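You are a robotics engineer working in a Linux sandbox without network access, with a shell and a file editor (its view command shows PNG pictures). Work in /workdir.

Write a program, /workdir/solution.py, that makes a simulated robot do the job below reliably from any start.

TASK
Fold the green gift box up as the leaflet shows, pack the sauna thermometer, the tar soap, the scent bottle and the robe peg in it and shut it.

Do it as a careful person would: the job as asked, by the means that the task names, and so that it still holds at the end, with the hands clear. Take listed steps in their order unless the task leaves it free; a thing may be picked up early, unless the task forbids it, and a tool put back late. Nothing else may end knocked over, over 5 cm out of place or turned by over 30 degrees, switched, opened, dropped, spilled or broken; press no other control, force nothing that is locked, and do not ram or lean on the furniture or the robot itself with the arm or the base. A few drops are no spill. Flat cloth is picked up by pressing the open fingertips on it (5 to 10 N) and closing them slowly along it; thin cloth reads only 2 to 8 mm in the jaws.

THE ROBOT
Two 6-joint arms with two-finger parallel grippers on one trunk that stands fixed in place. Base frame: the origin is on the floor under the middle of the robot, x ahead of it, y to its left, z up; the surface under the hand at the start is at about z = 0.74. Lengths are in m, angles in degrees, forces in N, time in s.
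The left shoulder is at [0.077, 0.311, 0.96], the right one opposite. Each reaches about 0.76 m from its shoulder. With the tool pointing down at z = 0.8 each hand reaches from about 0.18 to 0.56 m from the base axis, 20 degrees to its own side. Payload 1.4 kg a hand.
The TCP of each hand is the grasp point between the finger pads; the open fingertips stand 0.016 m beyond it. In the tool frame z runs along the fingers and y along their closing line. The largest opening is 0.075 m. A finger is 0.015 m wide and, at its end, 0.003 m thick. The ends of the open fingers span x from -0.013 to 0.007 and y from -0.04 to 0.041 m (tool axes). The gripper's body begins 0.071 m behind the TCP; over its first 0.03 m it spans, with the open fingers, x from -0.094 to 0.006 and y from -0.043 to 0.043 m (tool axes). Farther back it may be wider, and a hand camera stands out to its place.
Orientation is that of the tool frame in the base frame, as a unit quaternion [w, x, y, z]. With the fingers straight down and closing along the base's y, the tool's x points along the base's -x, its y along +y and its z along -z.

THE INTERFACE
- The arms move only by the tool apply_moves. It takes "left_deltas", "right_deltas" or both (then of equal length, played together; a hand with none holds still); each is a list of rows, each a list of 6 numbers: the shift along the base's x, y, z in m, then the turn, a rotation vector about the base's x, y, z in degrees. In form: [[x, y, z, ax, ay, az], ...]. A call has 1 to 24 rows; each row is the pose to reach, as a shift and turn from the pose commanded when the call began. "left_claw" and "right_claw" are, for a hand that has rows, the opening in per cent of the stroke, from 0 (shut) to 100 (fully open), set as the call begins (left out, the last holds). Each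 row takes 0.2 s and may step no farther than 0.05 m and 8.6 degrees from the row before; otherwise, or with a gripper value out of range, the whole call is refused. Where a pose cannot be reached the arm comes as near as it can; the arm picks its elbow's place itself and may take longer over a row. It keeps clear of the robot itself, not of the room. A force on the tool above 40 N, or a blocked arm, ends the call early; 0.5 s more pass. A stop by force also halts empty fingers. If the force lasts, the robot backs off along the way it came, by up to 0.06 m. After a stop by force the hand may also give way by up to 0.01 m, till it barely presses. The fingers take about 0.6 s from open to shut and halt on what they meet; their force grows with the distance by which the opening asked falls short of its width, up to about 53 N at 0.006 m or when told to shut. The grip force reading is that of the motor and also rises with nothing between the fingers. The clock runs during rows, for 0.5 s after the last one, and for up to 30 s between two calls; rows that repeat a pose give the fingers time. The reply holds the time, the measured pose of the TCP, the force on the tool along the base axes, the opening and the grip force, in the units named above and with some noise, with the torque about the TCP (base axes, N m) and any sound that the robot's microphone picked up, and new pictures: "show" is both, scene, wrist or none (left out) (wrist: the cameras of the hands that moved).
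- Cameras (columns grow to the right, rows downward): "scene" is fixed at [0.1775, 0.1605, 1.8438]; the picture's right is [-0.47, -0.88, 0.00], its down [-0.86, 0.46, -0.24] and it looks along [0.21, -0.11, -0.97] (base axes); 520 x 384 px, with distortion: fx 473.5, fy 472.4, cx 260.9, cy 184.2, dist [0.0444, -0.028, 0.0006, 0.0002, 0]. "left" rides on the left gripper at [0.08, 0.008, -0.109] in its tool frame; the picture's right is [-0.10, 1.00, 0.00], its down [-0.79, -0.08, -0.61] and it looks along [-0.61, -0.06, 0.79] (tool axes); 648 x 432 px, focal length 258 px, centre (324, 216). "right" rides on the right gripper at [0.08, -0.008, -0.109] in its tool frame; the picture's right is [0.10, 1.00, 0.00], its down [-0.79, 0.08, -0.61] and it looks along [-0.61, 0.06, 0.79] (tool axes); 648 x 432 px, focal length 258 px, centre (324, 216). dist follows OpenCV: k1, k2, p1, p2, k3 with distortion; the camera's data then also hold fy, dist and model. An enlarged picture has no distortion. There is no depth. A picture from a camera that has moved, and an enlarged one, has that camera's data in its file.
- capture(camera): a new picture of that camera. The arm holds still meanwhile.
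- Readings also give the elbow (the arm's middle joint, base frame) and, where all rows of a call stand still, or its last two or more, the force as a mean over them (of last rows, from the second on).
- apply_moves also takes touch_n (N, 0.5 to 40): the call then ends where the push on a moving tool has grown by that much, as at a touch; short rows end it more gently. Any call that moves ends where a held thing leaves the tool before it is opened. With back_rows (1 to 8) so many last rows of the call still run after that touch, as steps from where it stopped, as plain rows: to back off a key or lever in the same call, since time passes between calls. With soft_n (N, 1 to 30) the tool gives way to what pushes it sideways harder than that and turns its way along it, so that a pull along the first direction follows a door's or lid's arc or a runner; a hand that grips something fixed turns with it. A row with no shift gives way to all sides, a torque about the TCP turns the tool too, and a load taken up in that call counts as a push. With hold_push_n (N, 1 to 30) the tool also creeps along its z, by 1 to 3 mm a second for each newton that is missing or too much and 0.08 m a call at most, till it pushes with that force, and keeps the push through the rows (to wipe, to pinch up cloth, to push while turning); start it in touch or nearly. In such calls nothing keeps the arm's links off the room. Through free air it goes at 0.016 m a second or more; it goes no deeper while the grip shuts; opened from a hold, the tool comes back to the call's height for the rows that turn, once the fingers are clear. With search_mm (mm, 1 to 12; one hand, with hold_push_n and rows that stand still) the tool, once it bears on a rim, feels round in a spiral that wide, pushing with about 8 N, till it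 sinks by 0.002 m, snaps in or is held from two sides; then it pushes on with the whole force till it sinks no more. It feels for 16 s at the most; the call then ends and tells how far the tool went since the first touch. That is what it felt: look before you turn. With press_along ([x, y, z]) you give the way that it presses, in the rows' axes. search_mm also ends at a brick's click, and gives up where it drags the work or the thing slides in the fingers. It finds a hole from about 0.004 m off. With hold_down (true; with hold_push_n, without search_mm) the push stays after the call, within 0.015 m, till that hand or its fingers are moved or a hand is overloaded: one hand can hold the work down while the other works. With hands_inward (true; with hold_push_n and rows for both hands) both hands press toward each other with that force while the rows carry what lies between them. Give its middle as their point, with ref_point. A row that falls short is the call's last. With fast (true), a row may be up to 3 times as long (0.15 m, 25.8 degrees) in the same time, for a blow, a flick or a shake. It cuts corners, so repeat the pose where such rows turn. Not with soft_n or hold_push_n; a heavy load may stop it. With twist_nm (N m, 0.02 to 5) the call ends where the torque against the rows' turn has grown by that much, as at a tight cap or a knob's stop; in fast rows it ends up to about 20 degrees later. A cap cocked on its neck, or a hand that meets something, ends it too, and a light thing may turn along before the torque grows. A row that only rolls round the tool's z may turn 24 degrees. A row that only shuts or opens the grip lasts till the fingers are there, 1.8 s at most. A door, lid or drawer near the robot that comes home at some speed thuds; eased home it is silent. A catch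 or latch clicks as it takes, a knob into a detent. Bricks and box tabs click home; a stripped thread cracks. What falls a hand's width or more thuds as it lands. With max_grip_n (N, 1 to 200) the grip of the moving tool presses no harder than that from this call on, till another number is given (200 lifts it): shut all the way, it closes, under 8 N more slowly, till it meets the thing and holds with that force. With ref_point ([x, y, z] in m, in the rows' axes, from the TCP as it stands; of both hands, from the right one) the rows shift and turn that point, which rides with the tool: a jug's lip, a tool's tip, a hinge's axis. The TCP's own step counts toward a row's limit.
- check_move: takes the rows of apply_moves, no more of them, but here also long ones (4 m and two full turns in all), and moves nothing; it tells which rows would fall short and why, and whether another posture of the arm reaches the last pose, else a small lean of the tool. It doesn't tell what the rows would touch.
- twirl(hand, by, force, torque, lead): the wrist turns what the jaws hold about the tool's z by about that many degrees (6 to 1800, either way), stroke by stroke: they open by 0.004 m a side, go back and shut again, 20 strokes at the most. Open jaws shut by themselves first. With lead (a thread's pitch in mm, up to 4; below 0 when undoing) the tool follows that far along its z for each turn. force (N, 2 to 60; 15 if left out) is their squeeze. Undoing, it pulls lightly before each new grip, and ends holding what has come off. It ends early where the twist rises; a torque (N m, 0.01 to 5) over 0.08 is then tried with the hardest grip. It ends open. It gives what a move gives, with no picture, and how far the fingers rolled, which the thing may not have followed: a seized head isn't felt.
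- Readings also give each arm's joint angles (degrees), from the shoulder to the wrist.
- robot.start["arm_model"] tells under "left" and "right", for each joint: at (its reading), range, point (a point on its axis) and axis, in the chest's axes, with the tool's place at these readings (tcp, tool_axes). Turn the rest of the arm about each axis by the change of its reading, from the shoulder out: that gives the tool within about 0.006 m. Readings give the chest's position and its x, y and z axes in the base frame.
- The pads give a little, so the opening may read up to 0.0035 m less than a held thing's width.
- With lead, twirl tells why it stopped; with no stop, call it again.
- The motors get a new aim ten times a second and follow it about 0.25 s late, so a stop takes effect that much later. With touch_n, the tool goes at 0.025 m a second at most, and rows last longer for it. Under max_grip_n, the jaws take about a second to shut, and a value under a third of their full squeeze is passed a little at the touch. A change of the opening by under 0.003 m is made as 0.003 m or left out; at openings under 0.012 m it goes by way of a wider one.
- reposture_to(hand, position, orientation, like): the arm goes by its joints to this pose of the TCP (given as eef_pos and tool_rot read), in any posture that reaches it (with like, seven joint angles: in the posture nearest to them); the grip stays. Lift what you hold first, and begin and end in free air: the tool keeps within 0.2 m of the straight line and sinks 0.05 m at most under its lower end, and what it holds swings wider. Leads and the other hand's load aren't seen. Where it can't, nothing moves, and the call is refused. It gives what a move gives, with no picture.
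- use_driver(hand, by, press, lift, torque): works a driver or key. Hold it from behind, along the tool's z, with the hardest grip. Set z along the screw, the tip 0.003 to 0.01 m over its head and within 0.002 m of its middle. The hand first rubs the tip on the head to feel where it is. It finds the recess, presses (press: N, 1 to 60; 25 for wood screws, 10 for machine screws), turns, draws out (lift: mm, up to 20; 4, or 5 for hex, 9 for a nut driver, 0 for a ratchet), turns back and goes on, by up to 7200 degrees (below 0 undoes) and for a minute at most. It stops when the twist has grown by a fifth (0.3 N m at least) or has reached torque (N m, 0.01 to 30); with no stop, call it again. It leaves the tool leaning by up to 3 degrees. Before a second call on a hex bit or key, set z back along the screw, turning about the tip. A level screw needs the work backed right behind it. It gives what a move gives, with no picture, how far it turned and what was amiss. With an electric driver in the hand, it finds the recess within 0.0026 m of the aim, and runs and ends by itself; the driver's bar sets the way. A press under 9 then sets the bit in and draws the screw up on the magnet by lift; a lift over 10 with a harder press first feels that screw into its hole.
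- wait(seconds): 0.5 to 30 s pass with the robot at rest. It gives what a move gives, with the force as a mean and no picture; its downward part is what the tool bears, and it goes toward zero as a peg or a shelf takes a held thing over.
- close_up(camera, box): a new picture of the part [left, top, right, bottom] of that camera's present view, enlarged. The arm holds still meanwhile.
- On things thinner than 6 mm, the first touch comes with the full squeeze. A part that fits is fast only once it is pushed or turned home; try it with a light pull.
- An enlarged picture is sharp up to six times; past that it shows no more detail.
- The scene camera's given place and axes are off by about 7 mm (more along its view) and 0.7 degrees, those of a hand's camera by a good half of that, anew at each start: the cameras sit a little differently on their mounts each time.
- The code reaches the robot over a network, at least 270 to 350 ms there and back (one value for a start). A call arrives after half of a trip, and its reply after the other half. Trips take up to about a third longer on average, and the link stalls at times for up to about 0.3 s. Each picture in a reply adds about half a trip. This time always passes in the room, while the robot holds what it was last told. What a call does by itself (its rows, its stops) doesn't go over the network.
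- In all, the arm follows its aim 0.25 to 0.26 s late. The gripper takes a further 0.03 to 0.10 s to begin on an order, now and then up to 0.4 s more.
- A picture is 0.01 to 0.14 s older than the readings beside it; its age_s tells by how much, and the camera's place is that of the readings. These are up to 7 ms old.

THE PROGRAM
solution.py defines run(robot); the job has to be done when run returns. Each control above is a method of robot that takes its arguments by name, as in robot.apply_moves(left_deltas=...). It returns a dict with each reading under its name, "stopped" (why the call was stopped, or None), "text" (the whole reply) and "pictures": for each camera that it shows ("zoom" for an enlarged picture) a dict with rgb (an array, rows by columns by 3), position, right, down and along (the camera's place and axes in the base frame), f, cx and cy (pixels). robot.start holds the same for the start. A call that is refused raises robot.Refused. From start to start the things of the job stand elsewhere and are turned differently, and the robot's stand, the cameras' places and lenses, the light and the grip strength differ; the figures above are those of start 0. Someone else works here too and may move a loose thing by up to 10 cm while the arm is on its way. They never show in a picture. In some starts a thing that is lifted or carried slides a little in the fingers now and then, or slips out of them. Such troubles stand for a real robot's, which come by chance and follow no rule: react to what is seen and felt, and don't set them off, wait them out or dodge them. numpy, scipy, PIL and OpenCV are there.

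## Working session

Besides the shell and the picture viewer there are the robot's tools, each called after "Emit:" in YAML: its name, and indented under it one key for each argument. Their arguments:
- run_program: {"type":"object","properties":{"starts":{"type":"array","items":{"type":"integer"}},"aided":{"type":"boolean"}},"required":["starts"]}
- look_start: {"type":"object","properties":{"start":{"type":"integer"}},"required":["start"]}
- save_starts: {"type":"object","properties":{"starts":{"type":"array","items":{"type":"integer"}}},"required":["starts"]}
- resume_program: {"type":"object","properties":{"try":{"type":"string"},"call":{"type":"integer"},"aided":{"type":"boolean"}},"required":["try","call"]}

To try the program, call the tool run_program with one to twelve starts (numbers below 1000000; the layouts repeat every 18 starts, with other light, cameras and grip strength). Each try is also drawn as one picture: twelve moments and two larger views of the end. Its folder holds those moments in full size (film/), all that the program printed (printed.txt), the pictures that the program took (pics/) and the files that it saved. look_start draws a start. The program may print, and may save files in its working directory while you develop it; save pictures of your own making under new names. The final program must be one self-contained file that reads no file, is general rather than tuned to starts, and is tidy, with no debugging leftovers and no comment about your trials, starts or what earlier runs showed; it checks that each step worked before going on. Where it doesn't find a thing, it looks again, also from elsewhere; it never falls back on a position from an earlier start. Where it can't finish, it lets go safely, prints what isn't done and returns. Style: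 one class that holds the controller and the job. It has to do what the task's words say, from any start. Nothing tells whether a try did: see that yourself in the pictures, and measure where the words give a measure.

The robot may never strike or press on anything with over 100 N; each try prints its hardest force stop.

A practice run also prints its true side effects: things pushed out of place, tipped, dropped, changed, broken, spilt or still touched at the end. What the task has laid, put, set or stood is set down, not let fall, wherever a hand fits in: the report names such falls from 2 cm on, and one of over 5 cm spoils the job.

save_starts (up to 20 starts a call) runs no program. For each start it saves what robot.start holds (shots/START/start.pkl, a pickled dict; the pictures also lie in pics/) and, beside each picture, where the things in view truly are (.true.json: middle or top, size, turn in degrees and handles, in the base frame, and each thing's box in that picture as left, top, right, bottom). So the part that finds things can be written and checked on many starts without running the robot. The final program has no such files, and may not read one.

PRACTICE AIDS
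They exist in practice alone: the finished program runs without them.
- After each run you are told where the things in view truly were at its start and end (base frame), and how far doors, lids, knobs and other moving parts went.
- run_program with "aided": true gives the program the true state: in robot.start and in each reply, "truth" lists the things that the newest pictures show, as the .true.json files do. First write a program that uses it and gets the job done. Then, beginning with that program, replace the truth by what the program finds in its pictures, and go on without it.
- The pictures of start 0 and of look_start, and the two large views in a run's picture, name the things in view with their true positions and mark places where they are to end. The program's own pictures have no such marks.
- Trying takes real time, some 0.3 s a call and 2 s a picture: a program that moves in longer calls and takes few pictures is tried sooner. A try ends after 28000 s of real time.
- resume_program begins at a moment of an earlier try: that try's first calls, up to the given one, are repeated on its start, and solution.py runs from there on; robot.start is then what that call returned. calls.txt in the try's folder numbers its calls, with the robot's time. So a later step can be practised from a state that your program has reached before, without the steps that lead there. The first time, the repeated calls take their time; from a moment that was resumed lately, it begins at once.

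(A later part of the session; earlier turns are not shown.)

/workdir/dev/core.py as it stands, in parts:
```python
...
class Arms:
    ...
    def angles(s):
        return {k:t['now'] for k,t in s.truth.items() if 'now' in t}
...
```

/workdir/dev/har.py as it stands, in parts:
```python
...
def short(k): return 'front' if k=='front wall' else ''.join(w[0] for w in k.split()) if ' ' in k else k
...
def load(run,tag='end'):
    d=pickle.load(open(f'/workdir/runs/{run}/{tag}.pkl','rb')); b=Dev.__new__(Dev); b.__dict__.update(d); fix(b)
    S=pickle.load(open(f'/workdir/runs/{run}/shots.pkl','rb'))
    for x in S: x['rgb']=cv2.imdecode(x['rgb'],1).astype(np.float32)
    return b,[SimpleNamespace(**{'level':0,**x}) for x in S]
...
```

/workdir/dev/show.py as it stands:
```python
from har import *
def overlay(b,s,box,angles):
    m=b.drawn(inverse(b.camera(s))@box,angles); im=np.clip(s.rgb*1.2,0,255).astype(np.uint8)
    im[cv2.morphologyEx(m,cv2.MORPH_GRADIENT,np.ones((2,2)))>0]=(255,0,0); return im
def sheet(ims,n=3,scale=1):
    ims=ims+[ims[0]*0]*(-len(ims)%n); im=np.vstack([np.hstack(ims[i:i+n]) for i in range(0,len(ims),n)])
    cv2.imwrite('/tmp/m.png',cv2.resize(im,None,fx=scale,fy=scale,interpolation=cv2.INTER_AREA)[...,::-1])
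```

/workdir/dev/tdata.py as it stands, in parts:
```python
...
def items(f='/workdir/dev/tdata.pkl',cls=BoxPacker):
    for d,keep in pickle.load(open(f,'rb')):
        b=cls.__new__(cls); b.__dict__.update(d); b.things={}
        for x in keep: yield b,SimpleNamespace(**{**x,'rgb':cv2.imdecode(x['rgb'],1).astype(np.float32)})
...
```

View /tmp/m.png

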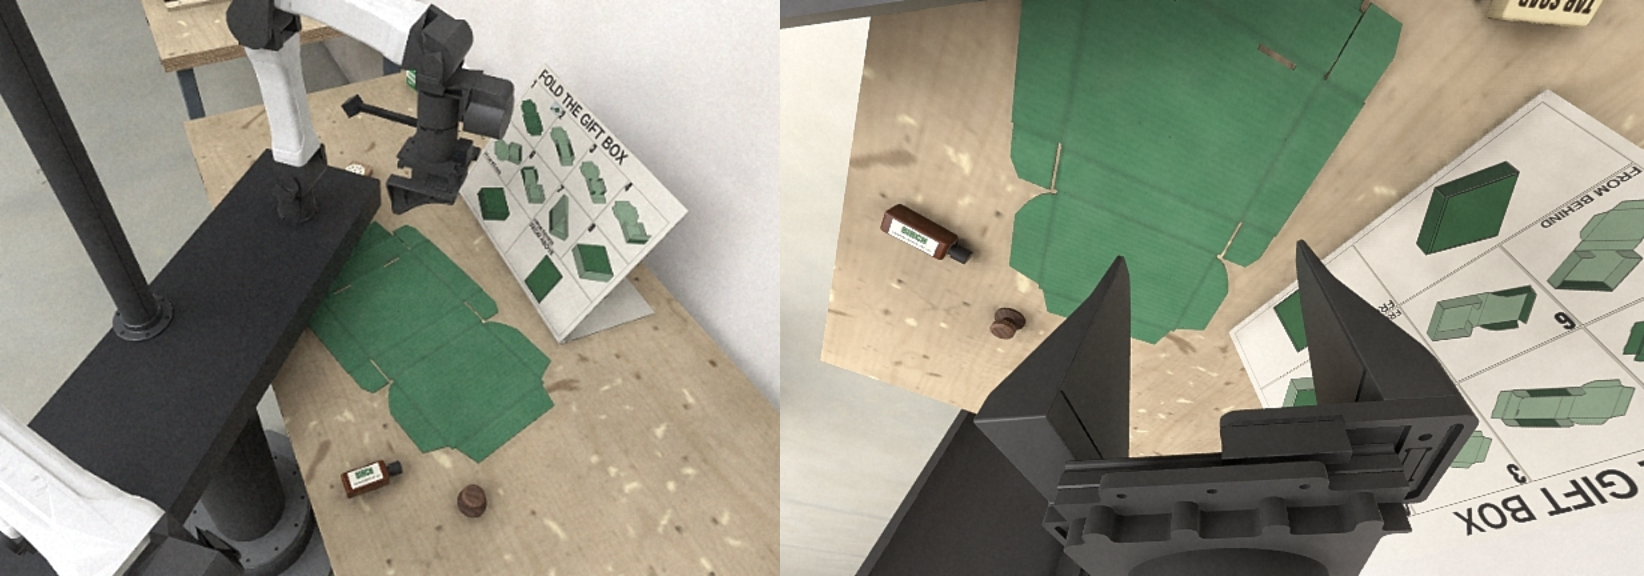

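Emit:
run_program:
  starts: [197,194]
  aided: true

```text
start 197: the program ran to its end; ended at 245 s after 88 calls; force stops 0; side effects: none; picture: runs/112_start197/film.png
truly, at the start (base frame, m): green gift box middle [0.257, 0.26, 0.741], turned -121.0 degrees; sauna thermometer middle [0.057, 0.525, 0.752], turned 85.0 degrees; green gift box inside top [0.258, 0.259, 0.743], turned -121.0 degrees; tar soap middle [0.196, 0.553, 0.752], turned -100.0 degrees; scent bottle middle [0.358, -0.057, 0.752], turned 43.0 degrees; robe peg middle [0.501, -0.034, 0.755], turned 138.0 degrees; green gift box left side middle [0.321, 0.368, 0.741], turned to 0.0 degrees (shut 90.0, open 0.0); green gift box right back ear middle [0.283, 0.099, 0.741], turned to 0.0 degrees (shut 90.0, open 0.0); leaflet middle [0.483, 0.5, 0.873], turned -47.0 degrees; green gift box left back ear middle [0.411, 0.314, 0.741], turned to 0.0 degrees (shut 90.0, open 0.0); green gift box right lid wing middle [0.378, 0.054, 0.741], turned to 0.0 degrees (shut 90.0, open 0.0); green gift box right side middle [0.193, 0.152, 0.741], turned to 0.0 degrees (shut 90.0, open 0.0); green gift box left front ear middle [0.229, 0.423, 0.741], turned to -0.0 degrees (shut 90.0, open 0.0); green gift box back wall middle [0.348, 0.206, 0.741], turned to -0.0 degrees (shut 90.0, open 0.0); green gift box left lid wing middle [0.496, 0.252, 0.741], turned to 0.0 degrees (shut 90.0, open 0.0); green gift box front wall middle [0.166, 0.314, 0.741], turned to -0.0 degrees (shut 90.0, open 0.0)
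truly, at the end (base frame, m): green gift box middle [0.257, 0.26, 0.741], turned -121.0 degrees; sauna thermometer middle [0.057, 0.525, 0.752], turned 85.0 degrees; green gift box inside top [0.258, 0.259, 0.743], turned -121.0 degrees; tar soap middle [0.196, 0.553, 0.752], turned -100.0 degrees; scent bottle middle [0.358, -0.057, 0.752], turned 43.0 degrees; robe peg middle [0.501, -0.034, 0.755], turned 138.0 degrees; green gift box left side middle [0.321, 0.368, 0.741], turned to 0.0 degrees (shut 90.0, open 0.0); green gift box left front ear middle [0.229, 0.423, 0.741], turned to -0.0 degrees (shut 90.0, open 0.0); leaflet middle [0.483, 0.5, 0.873], turned -47.0 degrees; green gift box left back ear middle [0.411, 0.314, 0.741], turned to 0.0 degrees (shut 90.0, open 0.0); green gift box front wall middle [0.166, 0.314, 0.741], turned to -0.0 degrees (shut 90.0, open 0.0); green gift box inner wall middle [0.119, 0.342, 0.741], turned to -0.0 degrees (shut 90.0, open 0.0); green gift box back wall middle [0.348, 0.206, 0.741], turned to -0.0 degrees (shut 90.0, open 0.0); green gift box left lid wing middle [0.496, 0.252, 0.741], turned to 0.0 degrees (shut 90.0, open 0.0); green gift box right side middle [0.193, 0.152, 0.741], turned to 0.0 degrees (shut 90.0, open 0.0); green gift box lid middle [0.434, 0.155, 0.741], turned to 0.0 degrees (shut 90.0, open 0.0)
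truly, parts that move: green gift box left side turns from 90 (shut) to 0 (open) degrees: 0 at the start, 0 to 0 on the way, 0 at the end; green gift box right back ear turns from 90 (shut) to 0 (open) degrees: 0 at the start, 0 to 0 on the way, 0 at the end; green gift box left back ear turns from 90 (shut) to 0 (open) degrees: 0 at the start, 0 to 0 on the way, 0 at the end; green gift box right lid wing turns from 90 (shut) to 0 (open) degrees: 0 at the start, 0 to 0 on the way, 0 at the end; green gift box right side turns from 90 (shut) to 0 (open) degrees: 0 at the start, 0 to 0 on the way, 0 at the end; green gift box left front ear turns from 90 (shut) to 0 (open) degrees: -0 at the start, -0 to -0 on the way, -0 at the end; green gift box back wall turns from 90 (shut) to 0 (open) degrees: -0 at the start, -0 to -0 on the way, -0 at the end; green gift box left lid wing turns from 90 (shut) to 0 (open) degrees: 0 at the start, 0 to 0 on the way, 0 at the end
sol.Unfinished: the sauna thermometer is nowhere to be seen

start 194: the program ran to its end; ended at 1384 s after 619 calls; force stops 2, the hardest at 40 N; side effects: none; picture: runs/112_start194/film.png
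truly, at the start (base frame, m): green gift box middle [0.365, -0.029, 0.741], turned -174.0 degrees; sauna thermometer middle [0.694, 0.162, 0.752], turned 120.0 degrees; green gift box inside top [0.365, -0.031, 0.743], turned -174.0 degrees; tar soap middle [0.257, 0.306, 0.752], turned -16.0 degrees; scent bottle middle [0.486, -0.429, 0.752], turned 154.0 degrees; robe peg middle [0.285, -0.439, 0.755], turned 101.0 degrees; green gift box front wall middle [0.354, 0.076, 0.742], turned to 0.0 degrees (shut 90.0, open 0.0); green gift box wall top middle [0.351, 0.103, 0.742], turned to 0.0 degrees (shut 90.0, open 0.0); green gift box lid middle [0.386, -0.234, 0.742], turned to -0.0 degrees (shut 90.0, open 0.0); green gift box inner wall middle [0.348, 0.13, 0.742], turned to 0.0 degrees (shut 90.0, open 0.0); green gift box back wall middle [0.376, -0.134, 0.741], turned to 0.0 degrees (shut 90.0, open 0.0); green gift box right lid wing middle [0.272, -0.25, 0.741], turned to 0.0 degrees (shut 90.0, open 0.0); green gift box right front ear middle [0.229, 0.064, 0.742], turned to 0.0 degrees (shut 90.0, open 0.0); green gift box right back ear middle [0.251, -0.147, 0.741], turned to 0.0 degrees (shut 90.0, open 0.0); green gift box lid flap middle [0.396, -0.33, 0.742], turned to 0.0 degrees (shut 90.0, open 0.0); green gift box right side middle [0.24, -0.042, 0.741], turned to 0.0 degrees (shut 90.0, open 0.0)
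truly, at the end (base frame, m): green gift box middle [0.35, 0.003, 0.741], turned -180.0 degrees; sauna thermometer middle [0.395, -0.001, 0.755], turned 90.0 degrees; green gift box inside top [0.35, 0.001, 0.743], turned -180.0 degrees; tar soap middle [0.337, -0.028, 0.755], turned -92.0 degrees; scent bottle middle [0.288, 0.0, 0.755], turned -89.0 degrees; robe peg middle [0.337, 0.035, 0.758], turned 132.0 degrees; green gift box wall top middle [0.35, 0.081, 0.79], turned to 89.5 degrees (shut 90.0, open 0.0); green gift box front wall middle [0.35, 0.085, 0.766], turned to 89.4 degrees (shut 90.0, open 0.0); green gift box lid flap middle [0.35, -0.092, 0.942], turned to 54.8 degrees (shut 90.0, open 0.0); green gift box right side middle [0.249, 0.002, 0.766], turned to 91.4 degrees (shut 90.0, open 0.0); green gift box left side middle [0.451, 0.003, 0.766], turned to 90.5 degrees (shut 90.0, open 0.0); green gift box lid middle [0.35, -0.109, 0.855], turned to 41.3 degrees (shut 90.0, open 0.0); green gift box right lid wing middle [0.255, -0.091, 0.857], turned to 95.0 degrees (shut 90.0, open 0.0); green gift box left lid wing middle [0.446, -0.09, 0.857], turned to 94.3 degrees (shut 90.0, open 0.0); green gift box right back ear middle [0.276, -0.075, 0.765], turned to 91.4 degrees (shut 90.0, open 0.0); green gift box left back ear middle [0.425, -0.076, 0.765], turned to 88.2 degrees (shut 90.0, open 0.0)
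truly, parts that move: green gift box front wall turns from 90 (shut) to 0 (open) degrees: 0 at the start, -0.8 to 90.6 on the way, 89.4 at the end; green gift box wall top turns from 90 (shut) to 0 (open) degrees: 0 at the start, -0.2 to 97.5 on the way, 89.5 at the end; green gift box lid turns from 90 (shut) to 0 (open) degrees: -0 at the start, -0.3 to 72.2 on the way, 41.3 at the end; green gift box inner wall turns from 90 (shut) to 0 (open) degrees: 0 at the start, -0.1 to 108.9 on the way, 89.6 at the end; green gift box back wall turns from 90 (shut) to 0 (open) degrees: 0 at the start, -1.5 to 90.6 on the way, 49.4 at the end; green gift box right lid wing turns from 90 (shut) to 0 (open) degrees: 0 at the start, 0 to 167.9 on the way, 95 at the end; green gift box right front ear turns from 90 (shut) to 0 (open) degrees: 0 at the start, -77.5 to 160 on the way, 89.6 at the end; green gift box right back ear turns from 90 (shut) to 0 (open) degrees: 0 at the start, -77.4 to 163.6 on the way, 91.4 at the end
sol.Unfinished: the lid is not shut
```

```bash
cd /workdir; tools/sm 112; n=$(grep "MARK s15" runs/112_start194/log.txt | sed 's/\[\([0-9]*\) .*/\1/'); tools/wl 112_start194 $n $((n+62)) | grep -v let_ | cut -c1-140; grep -h "thing\|slip" runs/112_start194/log.txt | cut -c1-90 | tail -32
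```

```text
== 112_start194 s0@61 s1@74 s2@77 s3@109 s4@160 s5@203 s6@244 s7@295 s8@331 s9@380 s10@403 s11@413 s12@439 s13@456 s14@473 s15@490 end@619 
[124 311s] TROUBLE stopped in row 1 (right hand): the force on the tool passed its limit at 40 N (the readings are from after the stop) | fold:1491>nip:1411>send:594
[345 812s] TROUBLE stopped in row 2 (right hand): the force on the tool passed its limit at 40 N (the readings are from after the stop) | fold:1491>nip:1410>send:594
[525 1206s] TROUBLE the lid has not come down | act:1764>shut_lid:1747
[546 1246s] TROUBLE the lid has not come down | act:1764>shut_lid:1747
[567 1286s] TROUBLE the lid has not come down | act:1764>shut_lid:1747
[588 1326s] TROUBLE the lid has not come down | act:1764>shut_lid:1747
[609 1366s] TROUBLE the lid has not come down | act:1764>shut_lid:1747
sol.Unfinished: the lid is not shut
== 112_start197 end@88 
sol.Unfinished: the sauna thermometer is nowhere to be seen
490 1130s] seen 0.355,0.002,180 e-1,-0,-0.1 
490 1130s] MARK s15
493 shif05 b[1 0] l[0 2 0]w30
494 shif06 b[1 1] l[3 1 -2]w9
495 shif07 b[3 2] l[-1 0 -2]w9
496 shif09 b[-3 0] l[0 2 -1]w28
497 shif10 b[-3 0] l[1 2 1]w28
500 1150s] seen 0.353,0.000,180 e-0,-0,-0.1 
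503 rais03 b[0 0] l[0 0 -1]w28 r[1 1 1]w50
504 rais04 b[0 0] l[1 0 -1]w9
505 rais05 flap=78 b[0 -1] r[1 2 3]w2
506 rais06 lid=12 flap=47 b[1 -11] r[2 4 2]w2
507 rais08 lid=0 flap=58 b[0 -2] r[0 2 -1]w2
508 rais09 flap=56 b[0 -2] r[0 1 -1]w40
509 rais10 b[0 -2] r[2 0 -2]w40
510 rais11 b[0 -2] l[0 0 1]w23
513 1178s] seen 0.353,0.003,181 e0,1,-0.1 bw=0(+10) lid=-0(+5)
516 shut34 b[0 -1] l[3 -1 -1]w12 r[1 1 -1]w0
517 shut35 b[0 -1] l[4 0 -6]w11
519 shut37 wt=90 iw=90 lid=56 b[2 -48] r[1 4 -5]w0
520 shut38 bw=90 lid=49 b[0 -2] r[0 -4 2]w75
521 shut39 lid=57 fbe=90 b[0 1] r[2 3 -7]w75
522 shut40 b[0 0] l[2 1 -1]w18
523 shut41 b[0 0] l[0 0 1]w0
524 shut42 lid=71 b[0 0] r[2 4 -6]w75
525 1206s] seen 0.353,0.002,180 e6,-1,0.6 lid=71(+20)
525 1206s] TROUBLE the lid has not come down | attempt:1774>act:1764>shut_lid:1747
535 1223s] seen 0.353,0.004,181 e0,-2,-0.0 bw=49(-16) lid=38(+25)
538 shut34 bw=49 lid=38 b[0 2] l[0 -1 -1]w12 r[1 -2 0]w0
539 shut35 b[0 2] l[2 -1 -5]w13
540 shut37 lid=64 b[0 -17] r[1 -1 -5]w0
541 shut38 bw=82 lid=60 b[0 2] r[-1 -2 1]w75
542 shut39 bw=88 b[0 2] r[1 0 -6]w75
543 shut40 b[0 1] l[-2 0 1]w18
544 shut41 b[0 1] l[3 -2 2]w0
545 shut42 bw=90 lid=71 b[0 1] r[1 1 -5]w75
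546 1246s] seen 0.353,0.004,180 e0,0,0.3 lid=71(+8)
546 1246s] TROUBLE the lid has not come down | attempt:1774>act:1764>shut_lid:1747
[61 138s] thing ometer 8 0.83 err 21,9,0 at 0.68,0.18 tilt 0
[61 138s] thing r soap 8 0.87 err -9,4,-0 at 0.25,0.31 tilt 0
[61 138s] thing bottle 8 0.83 err 3,5,-1 at 0.49,-0.43 tilt 0
[61 138s] thing be peg 8 0.82 err -4,1,-101 at 0.29,-0.44 tilt 0
[63 171s] thing r soap 1 0.89 err -5,2,-1 at 0.25,0.31 tilt 0
[68 183s] slip 0.86 [-2.3 -0.7  0. ]
[74 192s] thing r soap 1 0.90 err -5,7,-0 at 0.32,0.42 tilt 0
[415 966s] thing ometer 1 0.87 err 5,3,2 at 0.69,0.17 tilt 0
[420 978s] thing ometer 1 0.88 err 6,2,1 at 0.52,0.22 tilt 0
[425 991s] thing ometer 1 0.88 err 3,-1,-0 at 0.53,0.22 tilt 0
[430 1004s] slip 0.65 [0.2 2.7 0. ]
[436 1013s] thing ometer 1 0.89 err -1,-0,-0 at 0.40,-0.00 tilt 0
[441 1026s] thing r soap 1 0.90 err -5,6,-0 at 0.32,0.42 tilt 0
[447 1041s] slip 0.6 [-0.5  1.7  0. ]
[453 1051s] thing r soap 1 0.91 err 1,0,0 at 0.34,-0.03 tilt 0
[458 1063s] thing bottle 1 0.89 err 1,2,0 at 0.49,-0.43 tilt 0
[464 1078s] slip 0.81 [ 0.8 -0.8  0. ]
[470 1088s] thing bottle 1 0.95 err -2,-1,0 at 0.29,0.00 tilt 0
[475 1100s] thing be peg 1 0.81 err -2,1,-101 at 0.29,-0.44 tilt 0
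[481 1115s] slip 0.69 [-3.3 -0.7  0. ]
[487 1124s] thing be peg 1 0.81 err -1,-2,-131 at 0.34,0.04 tilt 0
```

```bash
cd /workdir; cat > /tmp/v.py <<'EOF'
from show import *
b,S=load('112_start194'); ims=[]
for p in S:
    if p.n in (525,546,567,534,535):
        a={**p.angles,**p.tangles}; B=b.W@p.tbox; print(p.n,p.hand,{short(k):round(v) for k,v in a.items() if k in('lid','flap','back wall')},{short(k):round(v) for k,v in p.angles.items() if k in('lid','flap','back wall')},[k for k in('lid','back wall','lid flap') if k in p.fresh]); ims.append(overlay(b,p,B,a))
sheet(ims,3)
EOF
tools/py /tmp/v.py; grep "seen.*lid=\|has not" runs/112_start194/log.txt | cut -c1-120; grep -h -A1 "shut4[0-9] lid=\|shut[0-9]*  *lid=[67][0-9] b" runs/111*/log.txt | grep seen | cut -c1-90
```

```text
525 left {'bw': 90, 'lid': 71, 'flap': 55} {'bw': 90, 'lid': 67, 'flap': 54} ['lid', 'back wall', 'lid flap']
534 left {'bw': 49, 'lid': 38, 'flap': 55} {'bw': 90, 'lid': 91, 'flap': 54} ['lid', 'lid flap']
535 right {'bw': 49, 'lid': 38, 'flap': 55} {'bw': 90, 'lid': 91, 'flap': 54} ['lid', 'lid flap']
546 left {'bw': 90, 'lid': 71, 'flap': 55} {'bw': 90, 'lid': 67, 'flap': 54} ['lid', 'back wall', 'lid flap']
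567 left {'bw': 90, 'lid': 72, 'flap': 55} {'bw': 90, 'lid': 67, 'flap': 54} ['lid', 'back wall', 'lid flap']
[513 1178s] seen 0.353,0.003,181 e0,1,-0.1 bw=0(+10) lid=-0(+5)
[525 1206s] seen 0.353,0.002,180 e6,-1,0.6 lid=71(+20)
[525 1206s] TROUBLE the lid has not come down | attempt:1774>act:1764>shut_lid:1747
[535 1223s] seen 0.353,0.004,181 e0,-2,-0.0 bw=49(-16) lid=38(+25)
[546 1246s] seen 0.353,0.004,180 e0,0,0.3 lid=71(+8)
[546 1246s] TROUBLE the lid has not come down | attempt:1774>act:1764>shut_lid:1747
[556 1263s] seen 0.353,0.004,180 e0,-1,0.2 bw=49(-14) lid=40(+21)
[567 1286s] seen 0.353,0.004,180 e5,-1,0.5 lid=72(+11)
[567 1286s] TROUBLE the lid has not come down | attempt:1774>act:1764>shut_lid:1747
[577 1303s] seen 0.353,0.005,181 e-0,-1,0.2 bw=50(-13) lid=41(+21)
[588 1326s] seen 0.353,0.005,180 e5,-0,0.6 lid=72(+9)
[588 1326s] TROUBLE the lid has not come down | attempt:1774>act:1764>shut_lid:1747
[598 1343s] seen 0.353,0.005,181 e-0,-1,0.2 bw=49(-13) lid=41(+21)
[609 1366s] seen 0.353,0.005,180 e5,-0,0.5 lid=71(+10)
[609 1366s] TROUBLE the lid has not come down | attempt:1774>act:1764>shut_lid:1747
[619 1382s] seen 0.353,0.005,181 e-0,-2,0.3 bw=49(-16) lid=41(+26)
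[528 1243s] seen 0.352,0.001,180 e3,-1,0.2 lid=70
[534 1231s] seen 0.348,0.004,180 e1,1,0.1 lid=70
[500 1164s] seen 0.352,0.009,180 e8,-6,0.1 lid=66
[587 1351s] seen 0.352,0.007,180 e6,1,0.3 lid=69
[567 1321s] seen 0.352,-0.001,180 e1,1,0.5 lid=71
[511 1195s] seen 0.352,0.001,181 e3,-0,-0.0 lid=74
[507 1189s] seen 0.353,0.004,180 e3,-0,0.4 lid=67
```

View /tmp/m.png

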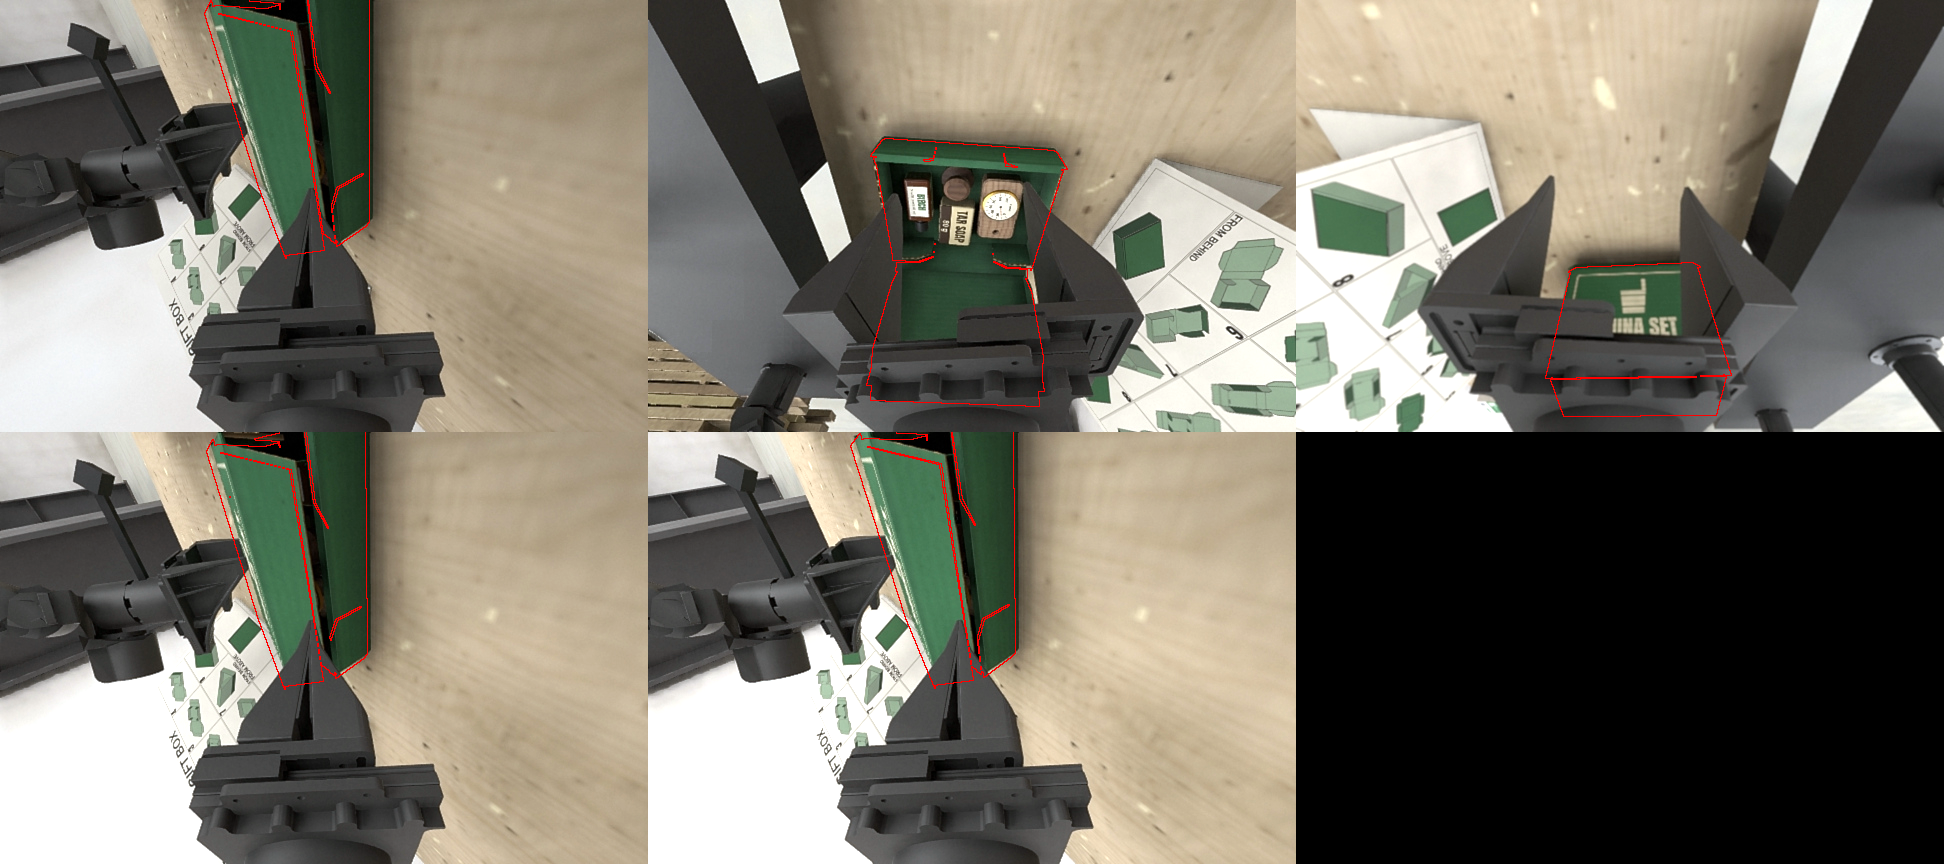

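```bash
cd /workdir && ls && wc -l src/*.py
```

```text
bak
dev
pics
runs
shots
solution.py
src
start0
tools
view
   363 src/10_head.py
   313 src/20_arms.py
   338 src/30_see.py
    85 src/35_things.py
   276 src/40_handle.py
   298 src/50_fold.py
    94 src/60_lid.py
    77 src/70_job.py
     4 src/90_run.py
  1848 total
```

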